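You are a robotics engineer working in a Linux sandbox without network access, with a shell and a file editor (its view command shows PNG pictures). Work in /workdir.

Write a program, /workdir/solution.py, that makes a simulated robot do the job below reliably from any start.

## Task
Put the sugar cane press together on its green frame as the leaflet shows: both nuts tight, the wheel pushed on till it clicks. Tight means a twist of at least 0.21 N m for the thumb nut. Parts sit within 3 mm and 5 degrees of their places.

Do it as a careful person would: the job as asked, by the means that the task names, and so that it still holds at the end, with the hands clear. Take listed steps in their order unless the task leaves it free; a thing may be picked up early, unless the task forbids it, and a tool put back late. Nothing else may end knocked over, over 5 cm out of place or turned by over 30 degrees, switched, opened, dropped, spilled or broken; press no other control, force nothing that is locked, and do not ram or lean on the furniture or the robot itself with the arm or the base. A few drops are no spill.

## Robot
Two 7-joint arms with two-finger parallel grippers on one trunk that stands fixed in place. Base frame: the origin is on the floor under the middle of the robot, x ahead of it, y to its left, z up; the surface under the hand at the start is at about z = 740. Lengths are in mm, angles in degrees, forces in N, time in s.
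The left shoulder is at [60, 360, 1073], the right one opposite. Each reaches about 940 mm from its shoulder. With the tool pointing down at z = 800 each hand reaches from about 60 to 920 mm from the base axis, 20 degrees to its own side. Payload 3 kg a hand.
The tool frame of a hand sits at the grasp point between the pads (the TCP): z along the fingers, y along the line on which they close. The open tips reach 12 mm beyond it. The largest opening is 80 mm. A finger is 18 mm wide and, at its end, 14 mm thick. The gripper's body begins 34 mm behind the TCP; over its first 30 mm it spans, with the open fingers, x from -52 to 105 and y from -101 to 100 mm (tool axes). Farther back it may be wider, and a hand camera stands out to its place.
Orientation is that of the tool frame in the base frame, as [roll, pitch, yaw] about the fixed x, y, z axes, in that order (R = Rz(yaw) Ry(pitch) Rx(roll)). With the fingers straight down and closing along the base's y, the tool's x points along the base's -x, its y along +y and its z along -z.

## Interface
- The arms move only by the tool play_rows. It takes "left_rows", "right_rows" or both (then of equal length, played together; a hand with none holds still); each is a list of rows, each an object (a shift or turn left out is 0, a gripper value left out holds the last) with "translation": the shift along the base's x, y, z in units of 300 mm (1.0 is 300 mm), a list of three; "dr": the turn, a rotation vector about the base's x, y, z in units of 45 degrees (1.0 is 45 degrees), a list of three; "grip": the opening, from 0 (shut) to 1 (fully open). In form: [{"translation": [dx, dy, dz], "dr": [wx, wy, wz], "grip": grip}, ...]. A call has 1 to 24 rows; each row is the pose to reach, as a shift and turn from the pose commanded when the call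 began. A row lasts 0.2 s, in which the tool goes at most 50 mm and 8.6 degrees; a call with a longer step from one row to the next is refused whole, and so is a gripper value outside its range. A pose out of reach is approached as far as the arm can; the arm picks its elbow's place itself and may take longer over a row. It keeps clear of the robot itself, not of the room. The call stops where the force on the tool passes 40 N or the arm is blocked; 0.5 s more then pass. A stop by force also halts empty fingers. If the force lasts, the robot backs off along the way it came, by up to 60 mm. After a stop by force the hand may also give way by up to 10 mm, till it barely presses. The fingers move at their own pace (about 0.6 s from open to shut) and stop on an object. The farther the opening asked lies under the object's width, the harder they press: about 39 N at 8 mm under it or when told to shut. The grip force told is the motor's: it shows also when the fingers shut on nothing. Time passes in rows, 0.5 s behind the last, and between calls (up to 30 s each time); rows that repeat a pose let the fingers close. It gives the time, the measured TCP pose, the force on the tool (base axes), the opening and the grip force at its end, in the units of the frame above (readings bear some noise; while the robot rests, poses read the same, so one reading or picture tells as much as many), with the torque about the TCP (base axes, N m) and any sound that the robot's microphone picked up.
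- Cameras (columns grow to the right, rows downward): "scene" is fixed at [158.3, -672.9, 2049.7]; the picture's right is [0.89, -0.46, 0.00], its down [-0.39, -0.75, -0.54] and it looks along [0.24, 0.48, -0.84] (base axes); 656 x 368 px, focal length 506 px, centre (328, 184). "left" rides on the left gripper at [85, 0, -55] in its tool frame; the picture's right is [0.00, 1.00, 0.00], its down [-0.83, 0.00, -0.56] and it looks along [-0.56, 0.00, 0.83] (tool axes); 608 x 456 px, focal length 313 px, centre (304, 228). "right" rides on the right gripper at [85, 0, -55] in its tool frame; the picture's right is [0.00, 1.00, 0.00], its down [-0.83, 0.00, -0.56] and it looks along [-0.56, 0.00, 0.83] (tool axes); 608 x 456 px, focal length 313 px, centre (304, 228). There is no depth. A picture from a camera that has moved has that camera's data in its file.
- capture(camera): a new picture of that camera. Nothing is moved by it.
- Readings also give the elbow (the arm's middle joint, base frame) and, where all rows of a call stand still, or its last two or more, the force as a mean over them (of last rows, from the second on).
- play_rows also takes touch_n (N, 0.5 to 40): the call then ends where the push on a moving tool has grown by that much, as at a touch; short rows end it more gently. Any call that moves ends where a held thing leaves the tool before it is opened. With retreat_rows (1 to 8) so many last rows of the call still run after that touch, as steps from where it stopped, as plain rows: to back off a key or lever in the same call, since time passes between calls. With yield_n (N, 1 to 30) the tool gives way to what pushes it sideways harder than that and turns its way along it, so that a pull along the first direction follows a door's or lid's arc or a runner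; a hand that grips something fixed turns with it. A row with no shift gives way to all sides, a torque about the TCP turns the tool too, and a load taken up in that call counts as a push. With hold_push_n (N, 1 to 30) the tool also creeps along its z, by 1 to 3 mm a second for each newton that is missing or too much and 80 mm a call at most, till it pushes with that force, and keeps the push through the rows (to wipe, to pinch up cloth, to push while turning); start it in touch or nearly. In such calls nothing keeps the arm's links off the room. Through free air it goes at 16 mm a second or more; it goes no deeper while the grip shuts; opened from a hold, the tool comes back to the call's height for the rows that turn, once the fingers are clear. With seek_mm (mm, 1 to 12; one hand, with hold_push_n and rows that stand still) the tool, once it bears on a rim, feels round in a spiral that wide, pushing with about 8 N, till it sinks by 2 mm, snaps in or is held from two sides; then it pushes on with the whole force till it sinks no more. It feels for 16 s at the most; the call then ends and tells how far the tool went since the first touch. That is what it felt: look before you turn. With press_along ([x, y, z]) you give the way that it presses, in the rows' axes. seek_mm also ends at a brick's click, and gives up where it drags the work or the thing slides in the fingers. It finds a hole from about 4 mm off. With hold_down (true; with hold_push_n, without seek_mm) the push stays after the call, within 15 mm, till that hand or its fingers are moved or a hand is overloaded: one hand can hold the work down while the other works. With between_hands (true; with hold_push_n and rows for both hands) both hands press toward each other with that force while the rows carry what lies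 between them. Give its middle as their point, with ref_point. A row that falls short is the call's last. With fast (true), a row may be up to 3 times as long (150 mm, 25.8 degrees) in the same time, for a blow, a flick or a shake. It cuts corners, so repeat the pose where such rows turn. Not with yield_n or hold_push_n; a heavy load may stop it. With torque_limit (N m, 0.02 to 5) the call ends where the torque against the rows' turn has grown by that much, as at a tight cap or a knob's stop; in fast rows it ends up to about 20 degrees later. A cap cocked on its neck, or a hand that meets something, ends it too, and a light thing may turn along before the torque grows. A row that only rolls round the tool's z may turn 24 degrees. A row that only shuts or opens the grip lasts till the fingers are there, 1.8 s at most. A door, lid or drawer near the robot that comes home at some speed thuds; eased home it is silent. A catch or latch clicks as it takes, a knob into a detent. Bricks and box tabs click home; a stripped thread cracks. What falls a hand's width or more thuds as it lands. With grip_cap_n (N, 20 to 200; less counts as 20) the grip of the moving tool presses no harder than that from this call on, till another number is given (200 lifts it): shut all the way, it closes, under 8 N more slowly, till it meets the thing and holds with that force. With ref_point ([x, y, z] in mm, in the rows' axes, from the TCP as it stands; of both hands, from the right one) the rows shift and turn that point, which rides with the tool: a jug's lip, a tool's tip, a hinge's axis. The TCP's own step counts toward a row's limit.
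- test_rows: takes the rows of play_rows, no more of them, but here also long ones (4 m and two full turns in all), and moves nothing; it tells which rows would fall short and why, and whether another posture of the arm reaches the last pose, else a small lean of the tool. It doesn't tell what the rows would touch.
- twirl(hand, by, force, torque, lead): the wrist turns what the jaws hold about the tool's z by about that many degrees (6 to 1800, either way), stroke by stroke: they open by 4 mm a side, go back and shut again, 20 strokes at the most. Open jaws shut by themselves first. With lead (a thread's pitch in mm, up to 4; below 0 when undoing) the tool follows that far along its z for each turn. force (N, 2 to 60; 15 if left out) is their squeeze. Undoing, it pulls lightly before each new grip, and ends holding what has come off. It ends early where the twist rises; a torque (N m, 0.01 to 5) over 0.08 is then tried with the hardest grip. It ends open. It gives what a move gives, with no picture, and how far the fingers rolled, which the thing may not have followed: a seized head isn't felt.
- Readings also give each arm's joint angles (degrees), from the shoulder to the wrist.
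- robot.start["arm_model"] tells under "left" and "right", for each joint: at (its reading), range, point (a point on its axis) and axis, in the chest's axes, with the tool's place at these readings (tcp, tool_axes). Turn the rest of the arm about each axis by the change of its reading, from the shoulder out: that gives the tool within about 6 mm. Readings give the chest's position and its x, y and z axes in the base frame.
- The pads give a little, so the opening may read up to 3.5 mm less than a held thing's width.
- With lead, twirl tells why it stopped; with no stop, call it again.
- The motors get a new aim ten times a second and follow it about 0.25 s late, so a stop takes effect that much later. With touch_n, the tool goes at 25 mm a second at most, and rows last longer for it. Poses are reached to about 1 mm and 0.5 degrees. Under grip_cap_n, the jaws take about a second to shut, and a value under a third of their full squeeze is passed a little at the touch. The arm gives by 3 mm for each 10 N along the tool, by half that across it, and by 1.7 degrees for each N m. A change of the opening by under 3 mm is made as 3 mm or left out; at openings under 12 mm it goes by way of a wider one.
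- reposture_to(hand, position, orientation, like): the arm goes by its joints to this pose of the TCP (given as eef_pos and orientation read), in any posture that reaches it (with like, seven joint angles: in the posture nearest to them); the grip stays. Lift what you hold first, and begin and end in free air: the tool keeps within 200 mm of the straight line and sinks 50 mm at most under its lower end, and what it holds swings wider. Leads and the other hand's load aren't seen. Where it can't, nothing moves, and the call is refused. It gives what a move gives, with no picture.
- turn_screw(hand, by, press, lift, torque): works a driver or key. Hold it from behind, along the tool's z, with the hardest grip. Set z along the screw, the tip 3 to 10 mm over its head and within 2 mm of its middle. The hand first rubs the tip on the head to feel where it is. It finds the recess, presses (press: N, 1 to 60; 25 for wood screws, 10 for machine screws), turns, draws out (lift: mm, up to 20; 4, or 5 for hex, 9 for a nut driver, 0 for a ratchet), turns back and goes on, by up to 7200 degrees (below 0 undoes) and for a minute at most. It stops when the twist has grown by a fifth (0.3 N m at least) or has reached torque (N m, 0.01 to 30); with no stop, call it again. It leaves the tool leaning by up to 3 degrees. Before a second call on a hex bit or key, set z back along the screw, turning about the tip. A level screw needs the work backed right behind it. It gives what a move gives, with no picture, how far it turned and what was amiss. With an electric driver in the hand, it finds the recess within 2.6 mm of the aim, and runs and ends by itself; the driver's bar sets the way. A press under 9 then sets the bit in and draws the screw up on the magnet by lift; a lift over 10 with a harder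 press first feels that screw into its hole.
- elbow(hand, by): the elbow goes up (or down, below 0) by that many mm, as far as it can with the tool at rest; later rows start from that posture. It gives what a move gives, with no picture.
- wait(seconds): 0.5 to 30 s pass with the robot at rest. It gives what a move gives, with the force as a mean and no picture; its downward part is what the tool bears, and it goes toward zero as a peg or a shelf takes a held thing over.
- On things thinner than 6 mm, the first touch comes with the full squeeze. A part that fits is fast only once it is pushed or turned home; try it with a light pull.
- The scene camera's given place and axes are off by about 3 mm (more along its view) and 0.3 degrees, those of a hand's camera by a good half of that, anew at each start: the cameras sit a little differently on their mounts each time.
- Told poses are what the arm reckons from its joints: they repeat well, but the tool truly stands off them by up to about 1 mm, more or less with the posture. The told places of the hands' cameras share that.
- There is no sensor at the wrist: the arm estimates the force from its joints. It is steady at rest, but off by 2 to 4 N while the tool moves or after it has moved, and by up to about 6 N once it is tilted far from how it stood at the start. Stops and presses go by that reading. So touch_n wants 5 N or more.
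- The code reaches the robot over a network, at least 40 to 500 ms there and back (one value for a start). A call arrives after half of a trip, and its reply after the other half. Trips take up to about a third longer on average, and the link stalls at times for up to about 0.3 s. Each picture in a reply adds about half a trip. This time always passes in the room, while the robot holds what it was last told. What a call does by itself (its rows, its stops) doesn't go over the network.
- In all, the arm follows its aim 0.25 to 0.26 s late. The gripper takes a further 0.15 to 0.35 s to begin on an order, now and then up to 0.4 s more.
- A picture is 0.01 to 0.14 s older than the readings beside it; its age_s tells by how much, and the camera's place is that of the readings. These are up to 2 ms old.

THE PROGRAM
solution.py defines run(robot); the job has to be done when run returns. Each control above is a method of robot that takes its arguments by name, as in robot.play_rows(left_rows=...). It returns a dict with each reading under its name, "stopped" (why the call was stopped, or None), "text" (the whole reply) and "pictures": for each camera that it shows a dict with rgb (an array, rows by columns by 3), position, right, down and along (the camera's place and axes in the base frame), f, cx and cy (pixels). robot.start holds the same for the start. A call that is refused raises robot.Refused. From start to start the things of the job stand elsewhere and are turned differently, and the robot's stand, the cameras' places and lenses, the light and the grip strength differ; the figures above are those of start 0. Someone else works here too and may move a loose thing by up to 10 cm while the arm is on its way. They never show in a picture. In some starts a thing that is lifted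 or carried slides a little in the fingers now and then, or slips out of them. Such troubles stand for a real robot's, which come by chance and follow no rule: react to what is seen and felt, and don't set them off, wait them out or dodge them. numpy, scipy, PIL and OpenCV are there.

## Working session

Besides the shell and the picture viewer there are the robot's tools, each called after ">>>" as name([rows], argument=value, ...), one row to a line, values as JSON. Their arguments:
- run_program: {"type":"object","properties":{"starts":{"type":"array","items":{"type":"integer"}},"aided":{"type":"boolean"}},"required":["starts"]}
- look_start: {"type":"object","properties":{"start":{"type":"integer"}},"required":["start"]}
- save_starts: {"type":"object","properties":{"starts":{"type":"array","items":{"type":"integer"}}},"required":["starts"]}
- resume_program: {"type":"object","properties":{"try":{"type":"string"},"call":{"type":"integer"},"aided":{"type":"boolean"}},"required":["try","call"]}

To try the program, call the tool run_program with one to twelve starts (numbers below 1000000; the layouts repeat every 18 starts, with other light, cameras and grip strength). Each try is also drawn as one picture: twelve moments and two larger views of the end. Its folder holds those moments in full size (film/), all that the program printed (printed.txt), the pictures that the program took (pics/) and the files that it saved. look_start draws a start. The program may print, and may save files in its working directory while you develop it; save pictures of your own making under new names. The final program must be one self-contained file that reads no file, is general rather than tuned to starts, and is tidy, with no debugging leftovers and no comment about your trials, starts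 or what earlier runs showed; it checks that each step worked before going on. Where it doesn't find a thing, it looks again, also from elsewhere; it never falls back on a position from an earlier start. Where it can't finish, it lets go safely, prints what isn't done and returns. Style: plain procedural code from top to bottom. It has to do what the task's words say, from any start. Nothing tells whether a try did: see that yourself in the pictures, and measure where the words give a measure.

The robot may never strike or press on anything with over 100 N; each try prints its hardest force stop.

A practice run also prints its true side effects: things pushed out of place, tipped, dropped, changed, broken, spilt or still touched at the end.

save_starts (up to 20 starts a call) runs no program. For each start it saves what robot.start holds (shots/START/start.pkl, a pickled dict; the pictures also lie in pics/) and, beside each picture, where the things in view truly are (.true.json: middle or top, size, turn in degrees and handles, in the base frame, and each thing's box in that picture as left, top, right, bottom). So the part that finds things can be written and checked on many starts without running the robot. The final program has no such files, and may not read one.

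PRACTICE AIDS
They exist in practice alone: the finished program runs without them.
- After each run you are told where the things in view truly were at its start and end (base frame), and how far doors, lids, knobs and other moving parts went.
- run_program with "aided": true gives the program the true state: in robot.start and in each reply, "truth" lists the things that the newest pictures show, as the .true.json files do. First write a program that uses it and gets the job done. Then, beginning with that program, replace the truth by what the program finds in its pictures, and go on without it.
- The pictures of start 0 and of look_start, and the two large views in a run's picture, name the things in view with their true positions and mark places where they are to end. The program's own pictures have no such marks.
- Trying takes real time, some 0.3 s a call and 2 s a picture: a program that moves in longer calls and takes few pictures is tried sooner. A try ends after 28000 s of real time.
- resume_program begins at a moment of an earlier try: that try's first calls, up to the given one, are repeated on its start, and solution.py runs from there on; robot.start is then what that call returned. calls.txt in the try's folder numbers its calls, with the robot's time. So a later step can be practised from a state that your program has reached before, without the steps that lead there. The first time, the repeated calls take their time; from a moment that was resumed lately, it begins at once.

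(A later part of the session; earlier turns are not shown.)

```bash
cd /workdir && python3 -c "
import pickle, numpy as np, cv2
ims=[]
for i in range(18):
    s=pickle.load(open(f'shots/{i}/start.pkl','rb'))
    P=s['pictures']
    im=P['scene']['rgb'].copy()
    cv2.putText(im,str(i),(10,30),0,1,(255,255,0),2)
    ims.append(im)
    print(i,s['left_eef_pos'],s['right_eef_pos'],s['left_orientation'],s['right_orientation'],s['chest position'],P['scene']['position'],P['scene']['f'],P['left']['f'],P['right']['f'])
for k in range(2):
    rows=[np.hstack(ims[k*9+r*3:k*9+r*3+3]) for r in range(3)]
    cv2.imwrite(f'pics/scenes{k}.png',np.vstack(rows)[:,:,::-1])
"
```

```text
0 [599.4, 224.6, 1103.1] [501.9, -247.7, 1078.1] [180.0, 0.0, 180.0] [179.9, 0.1, 179.9] [0.0, -0.0, 1073.0] [ 158.3 -672.9 2049.7] 505.5 313.2 313.2
1 [648.7, 122.6, 1147.0] [486.2, -272.7, 1164.9] [-180.0, 0.0, 180.0] [180.0, 0.0, -180.0] [0.2, 0.0, 1072.9] [-126.4 -977.7 1679. ] 505.5 313.2 313.2
2 [649.9, 212.3, 1111.2] [548.5, -275.8, 1135.8] [-180.0, 0.1, 179.9] [179.9, 0.1, 179.9] [-0.1, 0.1, 1072.9] [  75.7   26.1 1937.1] 505.5 313.2 313.2
3 [510.0, 201.7, 1086.3] [602.5, -238.6, 1167.8] [180.0, 0.0, -180.0] [-180.0, -0.1, -179.9] [0.0, -0.0, 1073.0] [ 230.1 1024.8 1949.3] 476.5 313.2 313.2
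4 [405.7, 62.9, 1097.5] [510.6, -395.9, 1100.2] [-180.0, 0.0, 180.0] [-180.0, 0.0, -180.0] [0.0, 0.1, 1073.0] [  -2.7  646.1 1519.3] 435.3 313.2 313.2
5 [567.9, -7.8, 1091.8] [410.3, -377.9, 1166.5] [180.0, 0.0, 180.0] [-180.0, 0.0, 180.0] [0.0, -0.0, 1073.1] [ -68.8 -894.5 1519.2] 492.1 313.2 313.2
6 [547.0, 116.9, 1116.9] [546.6, -394.7, 1134.5] [-180.0, 0.0, -180.0] [-180.0, 0.0, 180.0] [-0.0, -0.1, 1073.1] [ 210.5 -980.6 1522.9] 502.9 313.2 313.2
7 [576.3, 224.4, 1119.4] [628.6, -277.4, 1125.7] [180.0, 0.0, 180.0] [-180.0, 0.0, 180.0] [-0.2, -0.1, 1073.3] [ 298.5 -793.  1507.5] 364.6 313.2 313.2
8 [621.5, 125.9, 1064.6] [592.2, -288.4, 1112.2] [-179.9, -0.1, -180.0] [-180.0, 0.0, -180.0] [0.3, -0.0, 1073.0] [ 354.2  721.1 1628.1] 405.5 313.2 313.2
9 [535.2, 261.8, 1068.3] [600.2, -227.7, 1170.2] [-180.0, 0.0, 179.9] [-180.0, 0.0, 180.0] [0.1, 0.1, 1073.1] [ 174.3  240.5 1924.2] 362.8 313.2 313.2
10 [521.9, 232.0, 1157.5] [532.7, -162.7, 1161.1] [-180.0, 0.1, -180.0] [-180.0, 0.0, 179.9] [-0.0, -0.0, 1073.0] [ 191.8 -675.7 1612.6] 392.2 313.2 313.2
11 [553.7, 13.7, 1117.1] [404.6, -379.0, 1125.1] [-180.0, 0.0, 180.0] [-180.0, 0.1, 179.9] [-0.1, -0.0, 1073.0] [ 176.  -963.  1537.8] 505.5 313.2 313.2
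12 [607.9, 186.8, 1115.9] [553.3, -290.9, 1094.8] [180.0, 0.0, -180.0] [-180.0, 0.0, 180.0] [-0.1, 0.1, 1073.0] [  84.3  659.2 1614.5] 479.5 313.2 313.2
13 [506.0, 237.0, 1157.8] [539.2, -268.3, 1158.8] [-179.9, 0.1, 179.8] [-180.0, 0.0, -179.9] [-0.1, -0.0, 1073.0] [ 118.3  699.7 1677.9] 400.5 313.2 313.2
14 [475.3, 359.5, 1068.7] [603.4, -150.9, 1068.7] [180.0, 0.0, 180.0] [180.0, 0.0, 179.9] [0.0, 0.2, 1073.0] [  88.2   -3.2 1884.9] 492.7 313.2 313.2
15 [633.8, 179.3, 1093.2] [513.6, -283.6, 1139.6] [-180.0, 0.0, 180.0] [-180.0, 0.0, 180.0] [-0.0, 0.2, 1072.9] [  94.2 -764.5 1536.8] 385.2 313.2 313.2
16 [502.6, 147.7, 1161.2] [549.7, -263.4, 1168.5] [-180.0, 0.0, -179.9] [-180.0, 0.0, -179.9] [-0.0, 0.1, 1073.0] [  21.9 -623.7 1440.1] 398.2 313.2 313.2
17 [482.2, 209.4, 1149.8] [593.2, -185.8, 1065.2] [-180.0, 0.0, 179.9] [-180.0, 0.1, 180.0] [0.1, 0.1, 1073.0] [  20.3  792.5 1529.7] 362.5 313.2 313.2
```

View /workdir/pics/scenes0.png

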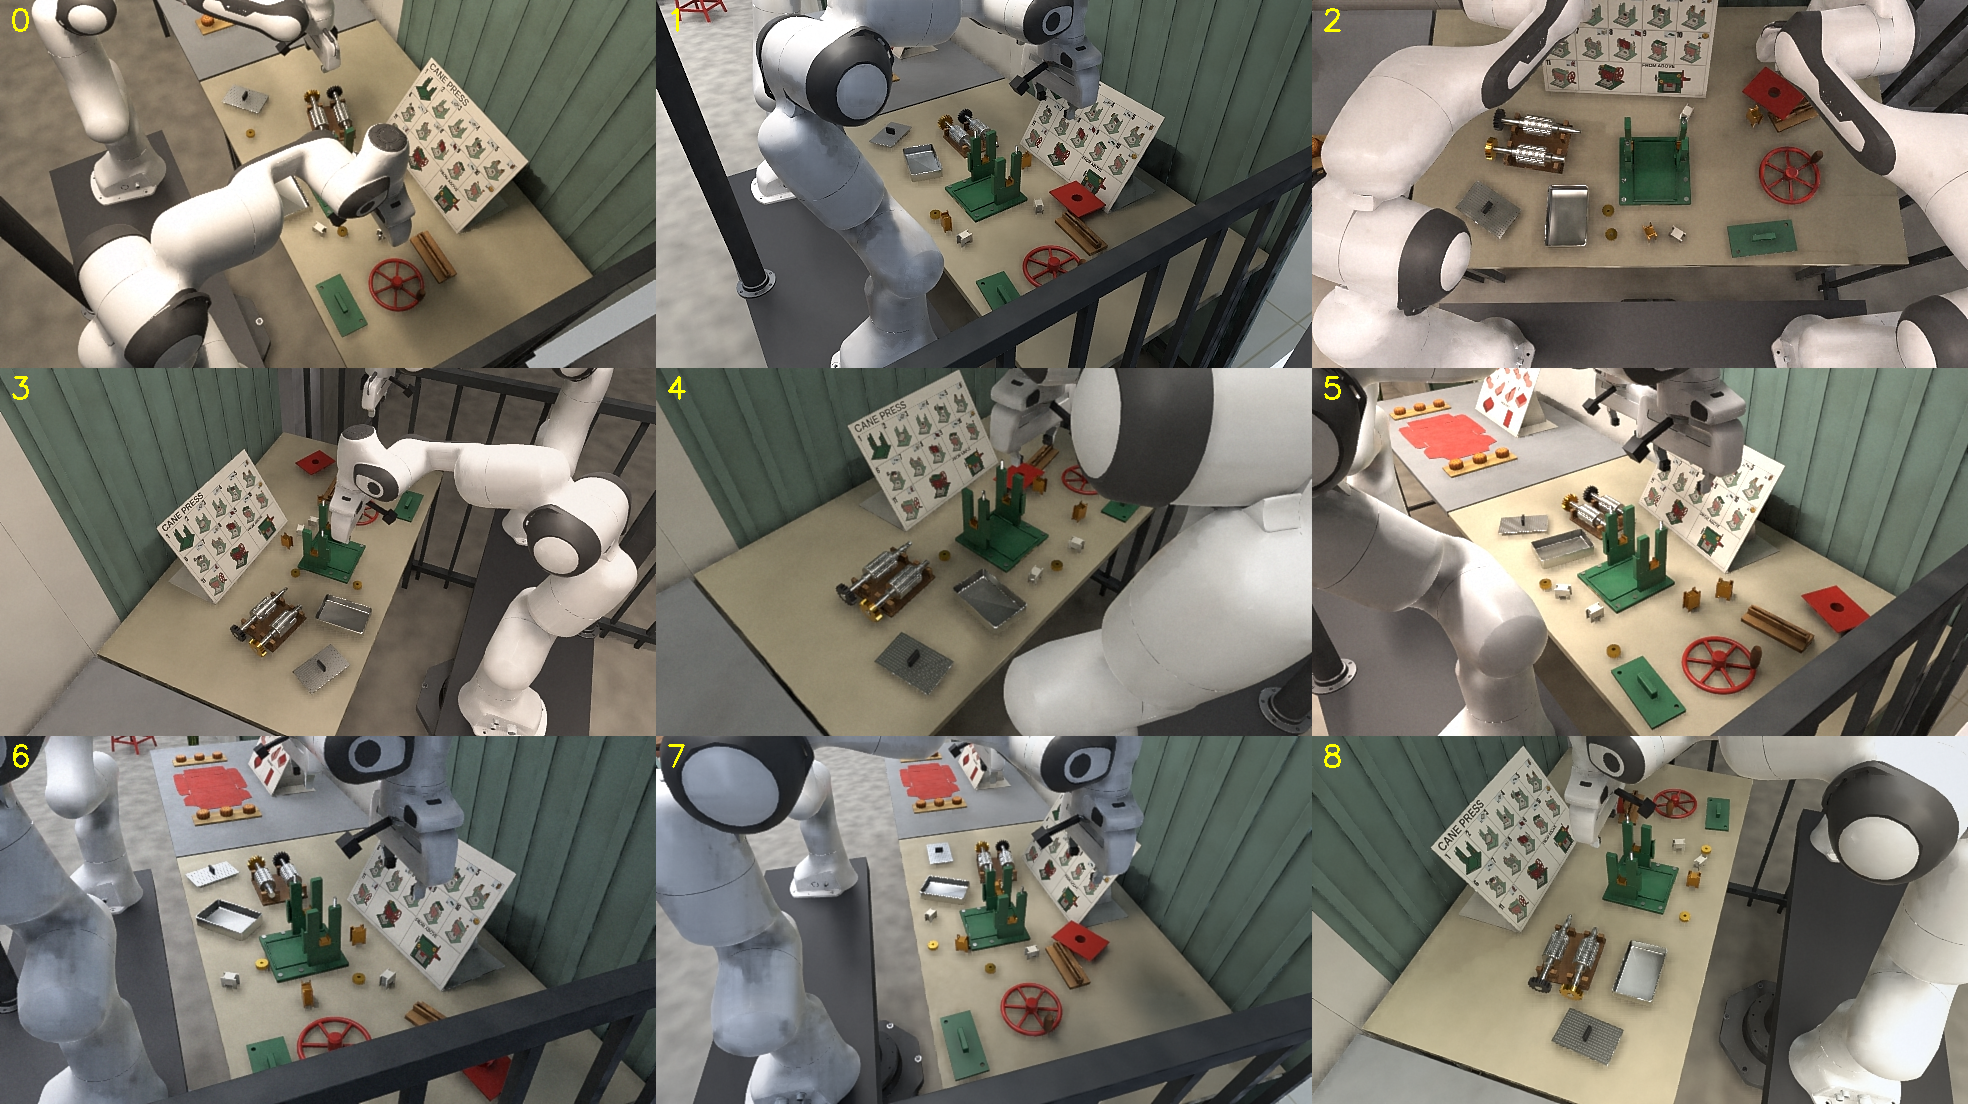

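View /workdir/pics/scenes1.png

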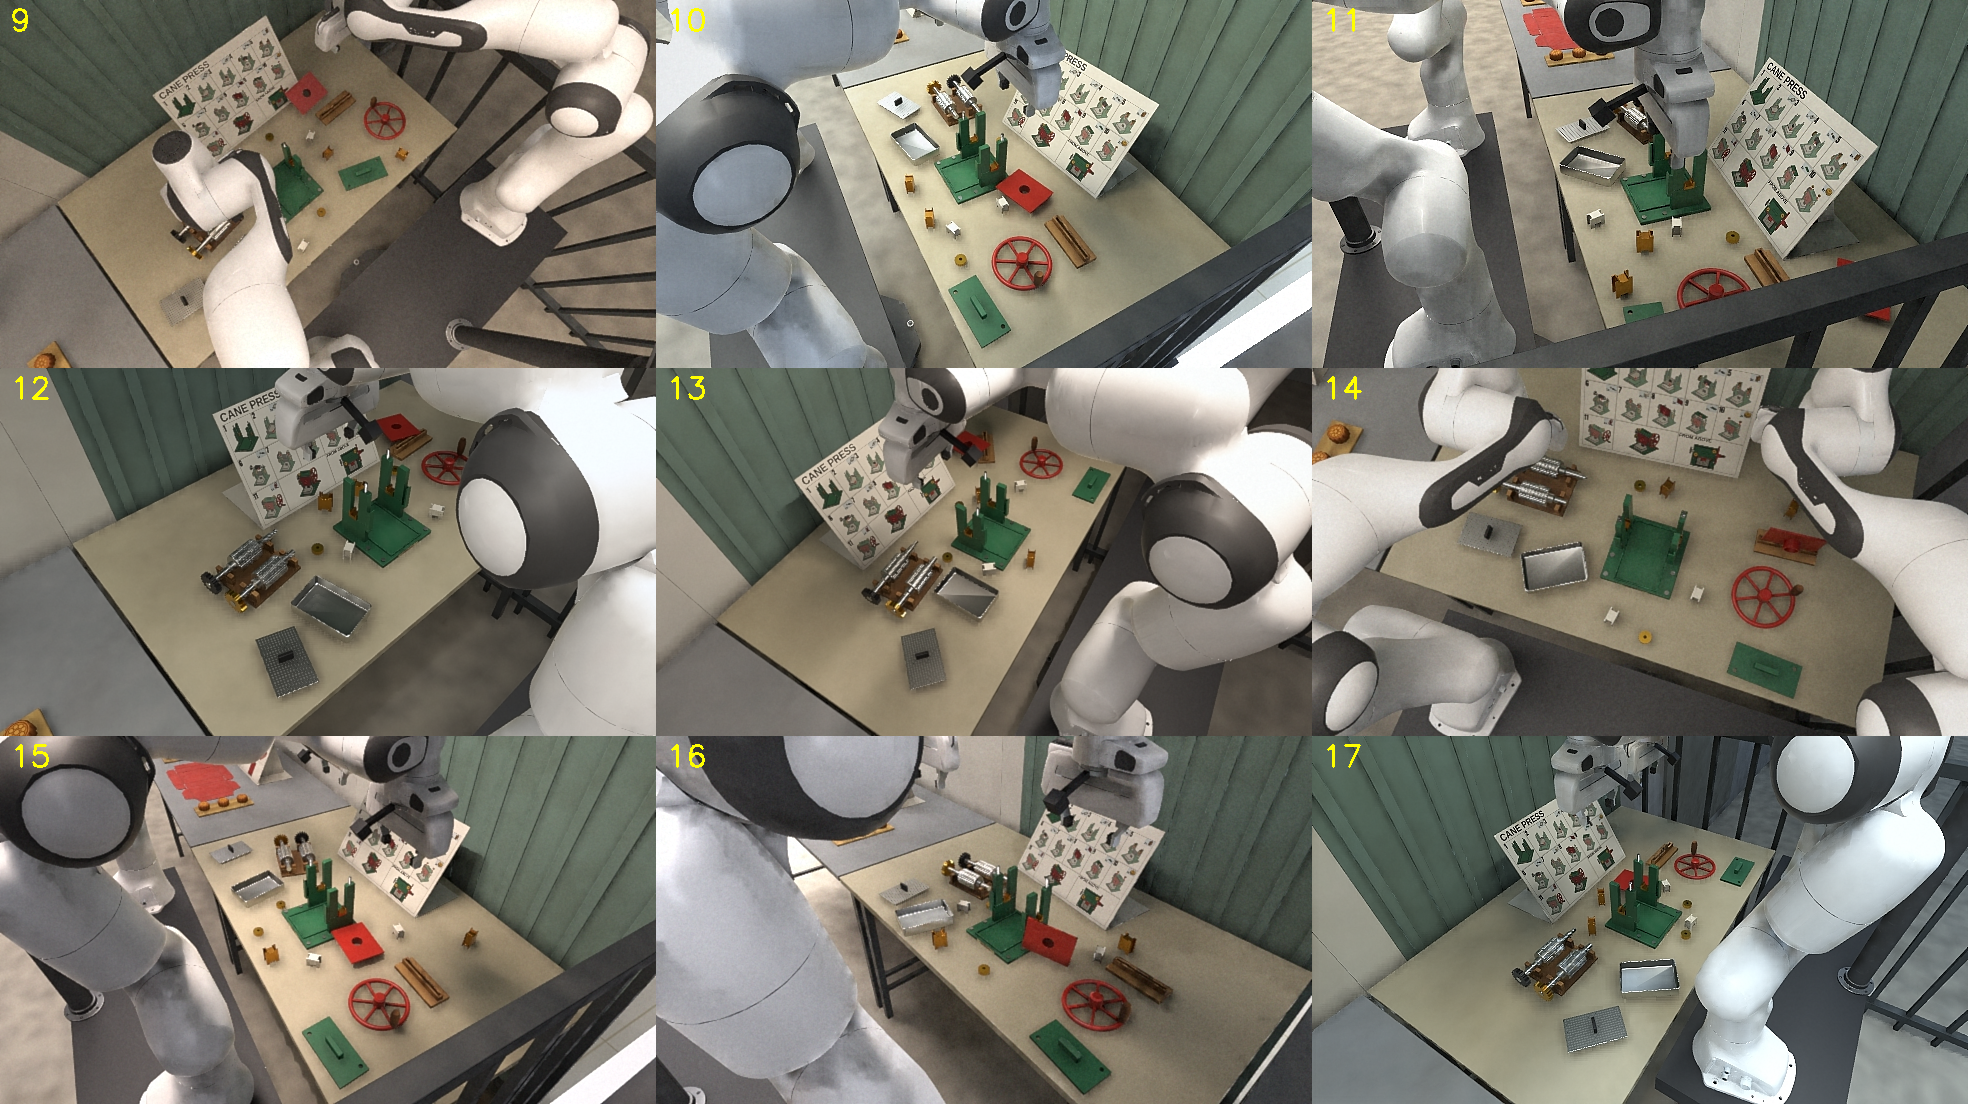

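```bash
mkdir -p /workdir/dev && cd /workdir && cat > dev/lib0.py <<'E'
import numpy as np, cv2, pickle, json
from scipy.spatial.transform import Rotation as Rot
CMD={}
LAST={}
def rpy(o): return Rot.from_euler('xyz',o,degrees=True).as_matrix()
def pose(r,h): return np.array(r[h+'_eef_pos'],float), rpy(r[h+'_orientation'])
def Rz(a): return Rot.from_euler('z',a,degrees=True).as_matrix()
def Ry(a): return Rot.from_euler('y',a,degrees=True).as_matrix()
def Rx(a): return Rot.from_euler('x',a,degrees=True).as_matrix()
DOWN=np.diag([-1.,1,-1])
CAM_P=np.array([85.,0,-55]); CAM_A=np.array([-0.5632,0,0.8263])
def init(robot):
    LAST['r']=robot.start
    for h in ('left','right'): CMD[h]=pose(robot.start,h)
def move(robot,h,p,R,grip=None,step=45,astep=8,hold=0,**kw):
    p=np.array(p,float)
    while True:
        p0,R0=CMD[h]
        d=p-p0; w=Rot.from_matrix(R@R0.T).as_rotvec(degrees=True)
        n=max(1,int(np.ceil(max(np.linalg.norm(d)/step,np.linalg.norm(w)/astep))))
        m=min(n,24-hold)
        rows=[]
        for i in list(range(1,m+1))+[m]*hold:
            row={'translation':list(d*i/n/300),'dr':list(w*i/n/45)}
            if grip is not None: row['grip']=grip/80
            rows.append(row)
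        r=robot.play_rows(**{h+'_rows':rows},**kw)
        LAST['r']=r
        if r['stopped']:
            CMD[h]=pose(r,h); print('STOP',r['stopped']); return r
        CMD[h]=(p0+d*m/n,Rot.from_rotvec(w*m/n,degrees=True).as_matrix()@R0)
        if m==n: return r
def err(h):
    p,R=pose(LAST['r'],h)
    return np.round(p-CMD[h][0],2), np.round(Rot.from_matrix(R@CMD[h][1].T).as_rotvec(degrees=True),2)
def look_pose(target,dist,yaw=0,pitch=0):
    R=Rz(yaw)@Ry(pitch)@DOWN
    c=np.array(target,float)-R@CAM_A*dist
    return c-R@CAM_P,R
def snap(robot,h,name):
    r=robot.capture(camera=h)
    pic=r['pictures'][h]
    pickle.dump({'pic':pic,'truth':r.get('truth'),'pose':pose(r,h) if h!='scene' else None},open(name+'.pkl','wb'))
    cv2.imwrite(name+'.png',pic['rgb'][:,:,::-1])
    return pic
def things(r,name):
    t=r['truth']
    t=t['things'] if isinstance(t,dict) else t
    return [a for a in t if a['name']==name]
E
cat > dev/e1.py <<'E'
def run(robot):
    init(robot)
    print(robot.start['truth'])
    L=np.array([817.,-56,873])
    r=move(robot,'left',[500,400,1150],DOWN); print(r['text'],err('left'))
    for i,(dy,dz) in enumerate([(0,0),(110,70),(0,70),(-110,70),(-110,0),(0,0),(110,0),(110,-70),(0,-70),(-110,-70)]):
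        t=L+[dz*0.72,dy,dz]
        p,R=look_pose(t,330 if i==0 else 165,0,-20)
        r=move(robot,'right',p,R,hold=1); print(p,r['right_eef_pos'],r['right_joint angles'],err('right'),r['time_s'])
        snap(robot,'right',f'leaf{i}')
    print(r.keys())
E
cat dev/lib0.py dev/e1.py > solution.py
```

```text
(no output)
```

>>> run_program(starts=[1], aided=true)

```text
start 1: the program crashed; ended at 5 s after 3 calls; force stops 0; side effects: none; picture: runs/002_start1/film.png
truly, at the start (base frame, mm): juice pan middle [392.0, 219.0, 755.0], turned -15.0 degrees; strainer middle [379.0, 431.0, 758.0], turned 124.0 degrees; plain roller middle [553.0, 274.0, 776.0], turned -91.0 degrees; drive roller middle [631.0, 260.0, 776.0], turned -91.0 degrees; bronze bearing middle [662.0, 45.0, 764.0], turned 91.0 degrees; nylon bearing middle [571.0, -146.0, 755.0], turned 155.0 degrees; bronze bearing middle [317.0, -72.0, 764.0], turned -11.0 degrees; nylon bearing middle [331.0, -146.0, 755.0], turned 97.0 degrees; finger guard middle [677.0, -186.0, 753.0], turned 89.0 degrees; top plate middle [311.0, -362.0, 754.0], turned -97.0 degrees; thumb nut middle [609.0, 96.0, 748.0], turned 175.0 degrees; thumb nut middle [313.0, -17.0, 748.0], turned 77.0 degrees; hand wheel middle [468.0, -347.0, 772.0], turned -60.0 degrees; leaflet middle [817.0, -56.0, 873.0], turned -90.0 degrees; roller rest middle [592.0, 257.0, 759.0], turned -91.0 degrees; guard stand middle [605.0, -287.0, 754.0], turned -92.0 degrees
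truly, at the end (base frame, mm): juice pan middle [392.0, 219.0, 755.0], turned -15.0 degrees; plain roller middle [553.0, 274.0, 776.0], turned -91.0 degrees; drive roller middle [631.0, 260.0, 776.0], turned -91.0 degrees; bronze bearing middle [662.0, 45.0, 764.0], turned 91.0 degrees; nylon bearing middle [571.0, -146.0, 755.0], turned 155.0 degrees; bronze bearing middle [317.0, -72.0, 764.0], turned -11.0 degrees; nylon bearing middle [331.0, -146.0, 755.0], turned 97.0 degrees; finger guard middle [677.0, -186.0, 753.0], turned 89.0 degrees; top plate middle [311.0, -362.0, 754.0], turned -97.0 degrees; thumb nut middle [609.0, 96.0, 748.0], turned 175.0 degrees; thumb nut middle [313.0, -17.0, 748.0], turned 77.0 degrees; hand wheel middle [468.0, -347.0, 772.0], turned -60.0 degrees; leaflet middle [817.0, -56.0, 873.0], turned -90.0 degrees; guard stand middle [605.0, -287.0, 754.0], turned -92.0 degrees; roller rest middle [592.0, 257.0, 759.0], turned -91.0 degrees
: 'thumb nut', 'centre': [313.0, -17.0, 748.0], 'size': [30.0, 29.0, 16.0], 'yaw': 77.0, 'tilt': 0, 'foot_top_z': [740.0, 756.0]}, {'name': 'hand wheel', 'centre': [468.0, -347.0, 772.0], 'size': [157.0, 152.0, 64.0], 'yaw': -60.0, 'tilt': 0, 'foot_top_z': [740.0, 804.0]}, {'name': 'leaflet', 'centre': [817.0, -56.0, 873.0], 'size': [420.0, 193.0, 265.0], 'yaw': -90.0, 'tilt': 0, 'foot_top_z': [740.0, 1005.0]}, {'name': 'roller rest', 'centre': [592.0, 257.0, 759.0], 'size': [150.0, 132.0, 38.0], 'yaw': -91.0, 'tilt': 0, 'foot_top_z': [740.0, 778.0]}, {'name': 'guard stand', 'centre': [605.0, -287.0, 754.0], 'size': [150.0, 60.0, 28.0], 'yaw': -92.0, 'tilt': 0, 'foot_top_z': [740.0, 768.0]}]
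time_s: 2.0
left_eef_pos: [499.5, 400.1, 1149.3]
left_orientation: [-179.8, 0.1, 179.9]
left_force: [-1.6, 0.8, 0.1]
left_wrist_torque: [-0.19, -0.26, -0.02]
left_gripper_width: 80.0
left_grasp_force: 0.1
left_joint angles: [4.3, -21.5, -8.4, 129.4, -3.0, 71.8, -2.7]
left_elbow: [21.0, 375.0, 1396.8]
right_eef_pos: [486.2, -272.7, 1164.9]
right_orientation: [180.0, 0.0, -180.0]
right_force: [-0.7, -0.4, -1.0]
right_wrist_torque: [-0.05, -0.33, -0.01]
right_gripper_width: 80.0
right_grasp_force: 0.0
right_joint angles: [5.7, -22.7, 5.1, 128.3, 2.1, 74.4, 9.8]
right_elbow: [13.1, -356.8, 1395.9]
left joints allow a turn about the tool's z of: [260.0, -130.0]
chest position: [0.3, -0.2, 1072.9]
chest axes: [[1.0, 0.0001, -0.0001], [-0.0001, 1.0, 0.0002], [0.0001, -0.0002, 1.0]] (array([-0.5,  0.1, -0.7]), array([-0.2, -0.1, -0.1]))
[ 647.77575826  -56.         1043.05656642] [647.4, -55.6, 1042.9] [13.6, 13.8, 16.1, 110.7, -20.8, 40.2, 42.7] (array([-0.38,  0.4 , -0.16]), array([-0.09,  0.1 ,  0.07])) 4.3
Traceback (most recent call last):
  File "solution.py", line 59, in run
    snap(robot,'right',f'leaf{i}')
    ~~~~^^^^^^^^^^^^^^^^^^^^^^^^^^
  File "solution.py", line 43, in snap
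    pickle.dump({'pic':pic,'truth':r.get('truth'),'pose':pose(r,h) if h!='scene' else None},open(name+'.pkl','wb'))
                                                         ~~~~^^^^^
  File "solution.py", line 6, in pose
    def pose(r,h): return np.array(r[h+'_eef_pos'],float), rpy(r[h+'_orientation'])
                                   ~^^^^^^^^^^^^^^
KeyError: 'right_eef_pos'
```

```bash
cd /workdir && sed -i "s/'pose':pose(r,h) if h/'pose':pose(LAST['r'],h) if h/" dev/lib0.py && sed -i "s/print(robot.start\['truth'\])/pass/; s/print(r\['text'\],err('left'))/pass/" dev/e1.py && cat dev/lib0.py dev/e1.py > solution.py; ls -R runs/002_start1; cat runs/002_start1/calls.txt
```

```text
runs/002_start1:
calls.txt
film
film.png
pics
printed.txt
solution.py

runs/002_start1/film:
00_0s.png
01_0s.png
02_0s.png
03_0s.png
04_0s.png
05_0s.png
06_5s.png
07_5s.png
08_5s.png
09_5s.png
10_5s.png
11_5s.png

runs/002_start1/pics:
000_left.json
000_left.png
000_right.json
000_right.png
000_scene.json
000_scene.png
003_right.json
003_right.png
1 2.0 s play_rows
2 4.3 s play_rows
3 4.5 s capture
```

>>> run_program(starts=[1], aided=true)

```text
start 1: the program ran to its end; ended at 22 s after 21 calls; force stops 0; side effects: none; picture: runs/003_start1/film.png
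truly, at the start (base frame, mm): juice pan middle [392.0, 219.0, 755.0], turned -15.0 degrees; strainer middle [379.0, 431.0, 758.0], turned 124.0 degrees; plain roller middle [553.0, 274.0, 776.0], turned -91.0 degrees; drive roller middle [631.0, 260.0, 776.0], turned -91.0 degrees; bronze bearing middle [662.0, 45.0, 764.0], turned 91.0 degrees; nylon bearing middle [571.0, -146.0, 755.0], turned 155.0 degrees; bronze bearing middle [317.0, -72.0, 764.0], turned -11.0 degrees; nylon bearing middle [331.0, -146.0, 755.0], turned 97.0 degrees; finger guard middle [677.0, -186.0, 753.0], turned 89.0 degrees; top plate middle [311.0, -362.0, 754.0], turned -97.0 degrees; thumb nut middle [609.0, 96.0, 748.0], turned 175.0 degrees; thumb nut middle [313.0, -17.0, 748.0], turned 77.0 degrees; hand wheel middle [468.0, -347.0, 772.0], turned -60.0 degrees; leaflet middle [817.0, -56.0, 873.0], turned -90.0 degrees; roller rest middle [592.0, 257.0, 759.0], turned -91.0 degrees; guard stand middle [605.0, -287.0, 754.0], turned -92.0 degrees
truly, at the end (base frame, mm): strainer middle [379.0, 431.0, 758.0], turned 124.0 degrees; plain roller middle [553.0, 274.0, 776.0], turned -91.0 degrees; drive roller middle [631.0, 260.0, 776.0], turned -91.0 degrees; bronze bearing middle [662.0, 45.0, 764.0], turned 91.0 degrees; nylon bearing middle [571.0, -146.0, 755.0], turned 155.0 degrees; bronze bearing middle [317.0, -72.0, 764.0], turned -11.0 degrees; nylon bearing middle [331.0, -146.0, 755.0], turned 97.0 degrees; finger guard middle [677.0, -186.0, 753.0], turned 89.0 degrees; top plate middle [311.0, -362.0, 754.0], turned -97.0 degrees; thumb nut middle [609.0, 96.0, 748.0], turned 175.0 degrees; thumb nut middle [313.0, -17.0, 748.0], turned 77.0 degrees; hand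 wheel middle [468.0, -347.0, 772.0], turned -60.0 degrees; leaflet middle [817.0, -56.0, 873.0], turned -90.0 degrees; guard stand middle [605.0, -287.0, 754.0], turned -92.0 degrees; roller rest middle [592.0, 257.0, 759.0], turned -91.0 degrees
[ 647.77575826  -56.         1043.05656642] [647.4, -55.6, 1042.9] [13.6, 13.8, 16.1, 110.7, -20.8, 40.2, 42.7] (array([-0.38,  0.4 , -0.16]), array([-0.09,  0.1 ,  0.07])) 4.3
[ 832.13036945   54.         1016.72259223] [814.5, 44.3, 1018.6] [27.7, 66.8, 9.3, 25.8, -19.6, 70.8, 34.1] (array([-17.63,  -9.7 ,   1.88]), array([ 0.09, -0.  , -0.27])) 6.8
[ 832.13036945  -56.         1016.72259223] [814.8, -66.1, 1019.3] [15.3, 42.8, 10.8, 68.9, -18.9, 51.4, 32.0] (array([-17.33, -10.1 ,   2.58]), array([ 0.09, -0.  , -0.27])) 8.9
[ 832.13036945 -166.         1016.72259223] [814.4, -176.0, 1018.9] [5.9, 34.8, 11.0, 82.8, -15.8, 44.4, 23.7] (array([-17.73, -10.  ,   2.18]), array([ 0.09, -0.  , -0.27])) 10.9
[ 781.73036945 -166.          946.72259223] [764.0, -177.0, 949.2] [4.8, 31.1, 11.2, 99.7, -20.0, 31.5, 28.8] (array([-17.73, -11.  ,   2.48]), array([ 0. , -0.1,  0.1])) 12.5
[781.73036945 -56.         946.72259223] [764.1, -65.4, 948.8] [15.4, 37.5, 10.0, 88.4, -22.3, 37.9, 37.9] (array([-17.63,  -9.4 ,   2.08]), array([-0. ,  0.1,  0.2])) 14.3
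[781.73036945  54.         946.72259223] [764.0, 44.0, 948.4] [25.2, 48.0, 9.2, 69.6, -23.0, 47.3, 43.6] (array([-17.73, -10.  ,   1.68]), array([-0. ,  0.1,  0.2])) 16.2
[731.33036945  54.         876.72259223] [713.5, 44.1, 878.6] [27.4, 45.0, 6.7, 85.3, -26.5, 35.2, 51.1] (array([-17.83,  -9.9 ,   1.88]), array([ 0. , -0. ,  0.1])) 17.8
[731.33036945 -56.         876.72259223] [713.6, -66.3, 879.1] [17.5, 36.4, 7.4, 101.3, -27.6, 26.5, 45.8] (array([-17.73, -10.3 ,   2.38]), array([ 0. , -0. ,  0.1])) 19.7
[ 731.33036945 -166.          876.72259223] [713.9, -175.9, 878.9] [7.4, 31.1, 7.9, 111.4, -25.7, 20.0, 36.1] (array([-17.43,  -9.9 ,   2.18]), array([ 0. , -0. ,  0.2])) 21.7
dict_keys(['stopped', 'text', 'time_s', 'left_eef_pos', 'left_orientation', 'left_force', 'left_wrist_torque', 'left_gripper_width', 'left_grasp_force', 'left_joint angles', 'left_elbow', 'right_eef_pos', 'right_orientation', 'right_force', 'right_wrist_torque', 'right_gripper_width', 'right_grasp_force', 'right_joint angles', 'right_elbow', "right joints allow a turn about the tool's z of", 'chest position', 'chest axes', 'truth', 'pictures'])
```

```bash
cd /workdir && ls runs/003_start1; python3 -c "
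import cv2,numpy as np
d='runs/003_start1/'
ims=[cv2.rotate(cv2.imread(d+f'leaf{i}.png'),cv2.ROTATE_180) for i in range(10)]
cv2.imwrite('pics/l0.png',cv2.resize(ims[0],None,fx=2.5,fy=2.5,interpolation=cv2.INTER_CUBIC))
cv2.imwrite('pics/l1.png',np.vstack([np.hstack([ims[i] for i in r]) for r in ([1,2,3],[6,5,4],[7,8,9])]))
"
```

```text
calls.txt
film
film.png
leaf0.pkl
leaf0.png
leaf1.pkl
leaf1.png
leaf2.pkl
leaf2.png
leaf3.pkl
leaf3.png
leaf4.pkl
leaf4.png
leaf5.pkl
leaf5.png
leaf6.pkl
leaf6.png
leaf7.pkl
leaf7.png
leaf8.pkl
leaf8.png
leaf9.pkl
leaf9.png
pics
printed.txt
solution.py
```

View /workdir/pics/l0.png

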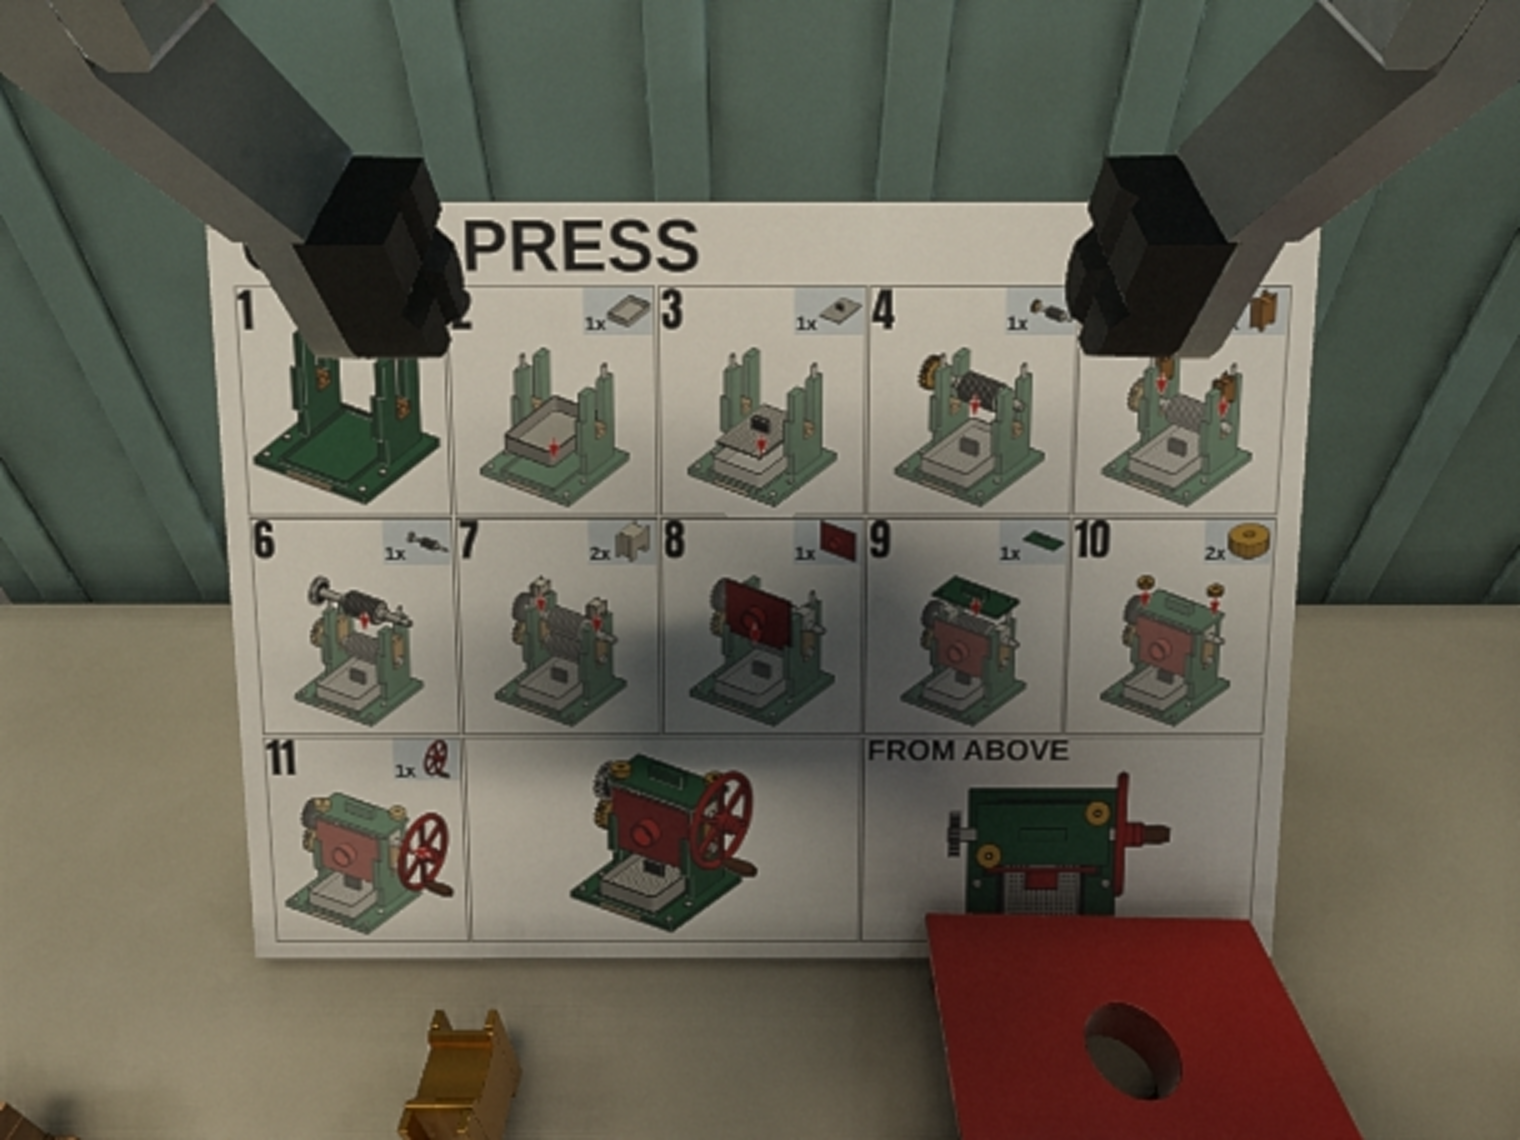

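View /workdir/pics/l1.png

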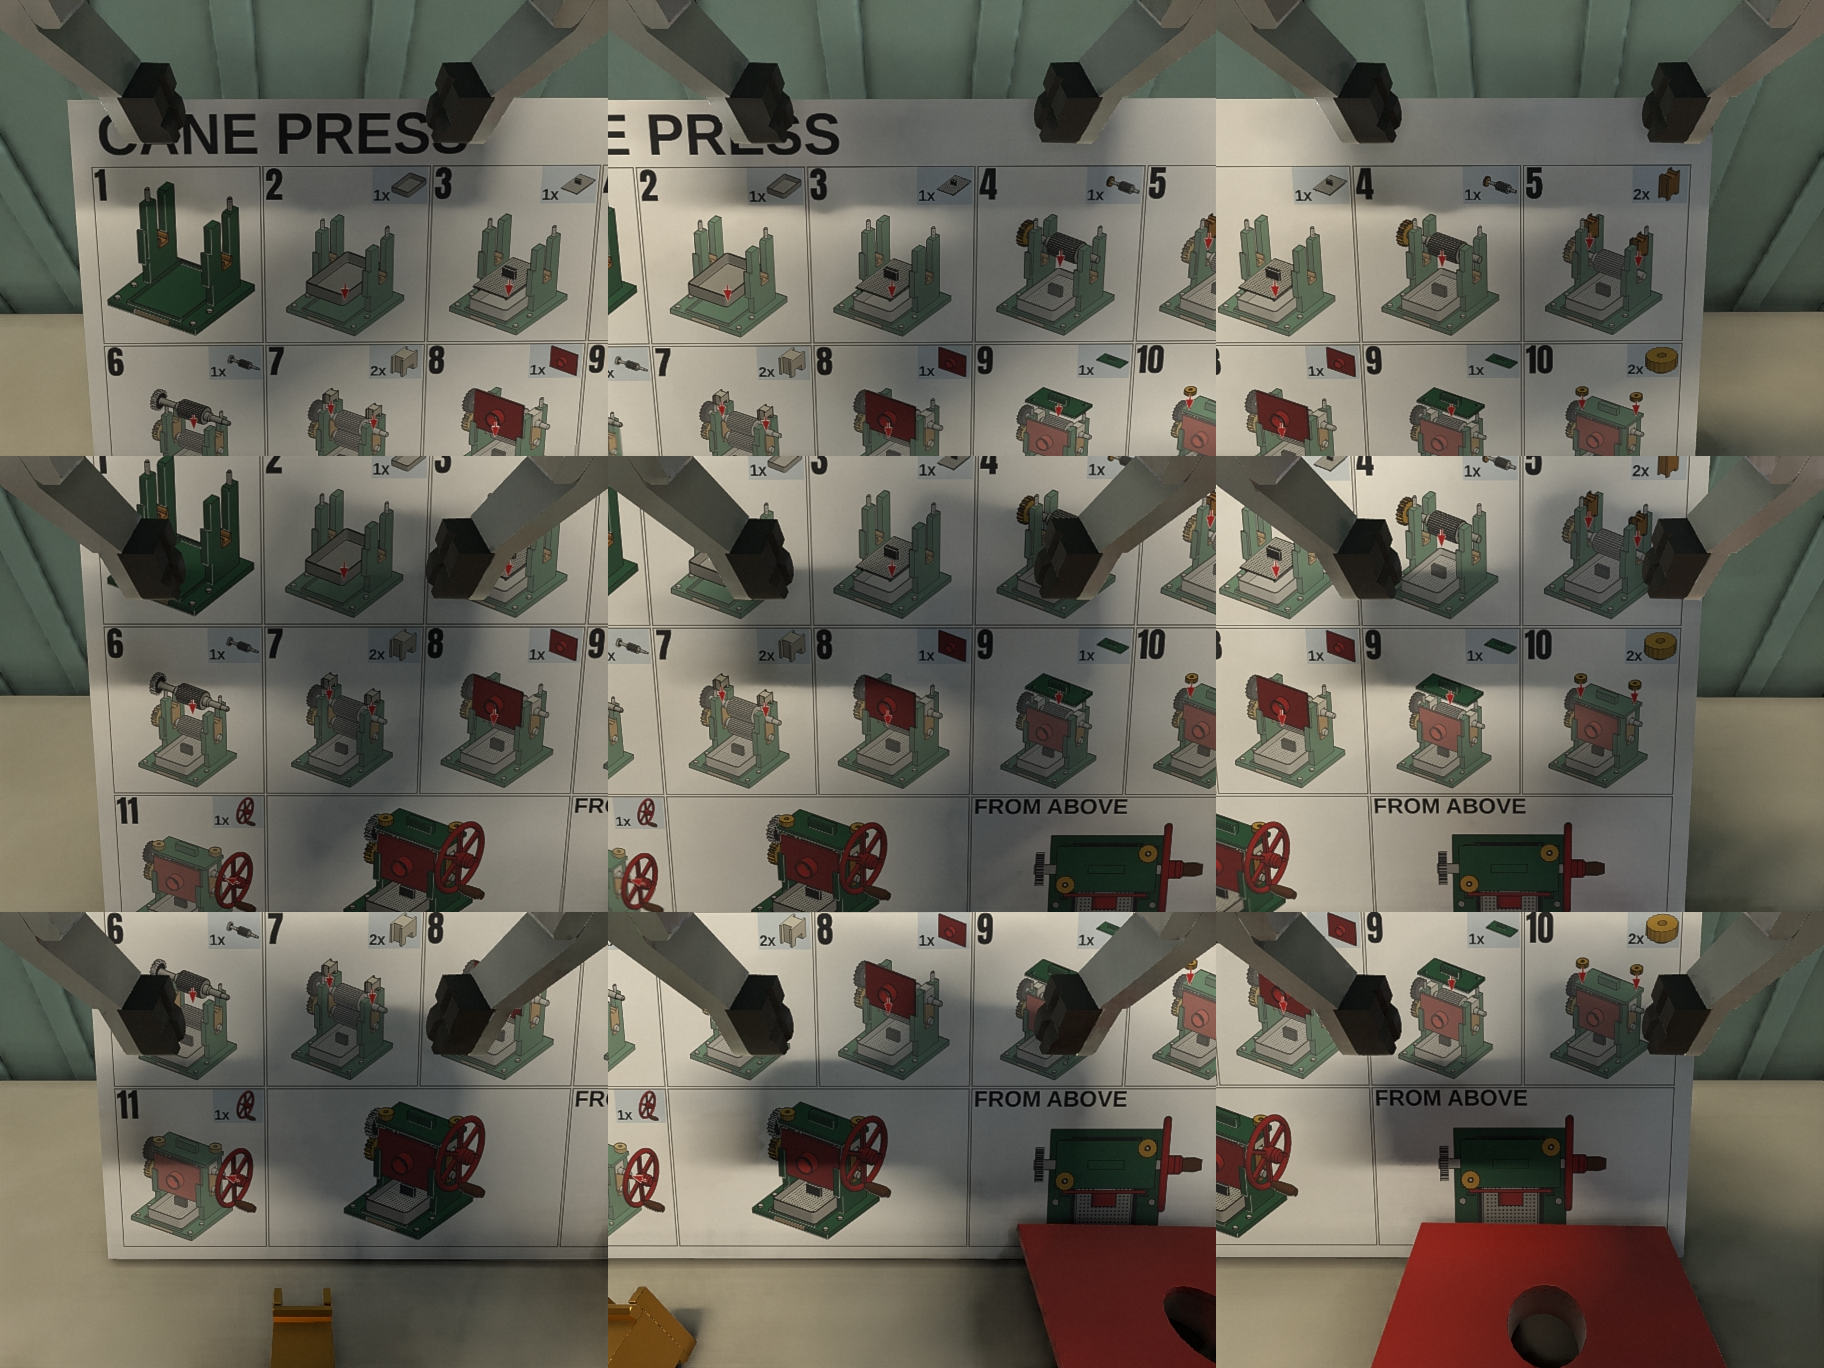

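```bash
cd /workdir && python3 -c "
import cv2,numpy as np
im=cv2.imread('pics/l1.png')
def c(x,y,w=170,h=178,s=3.6):
    a=im[y:y+h,x:x+w].astype(float); a=a/np.percentile(a,90)*230
    return cv2.resize(np.clip(a,0,255).astype(np.uint8),(612,640),interpolation=cv2.INTER_CUBIC)
A=[c(95,165),c(262,165),c(430,165),c(1352,165),c(1520,165),c(105,622)]
cv2.imwrite('pics/l2.png',np.vstack([np.hstack(A[:3]),np.hstack(A[3:])]))
A=[c(262,622),c(810,622),c(1365,912),c(1520,912),c(110,1085),c(335,1085)]
cv2.imwrite('pics/l3.png',np.vstack([np.hstack(A[:3]),np.hstack(A[3:])]))
"
```

```text
(no output)
```

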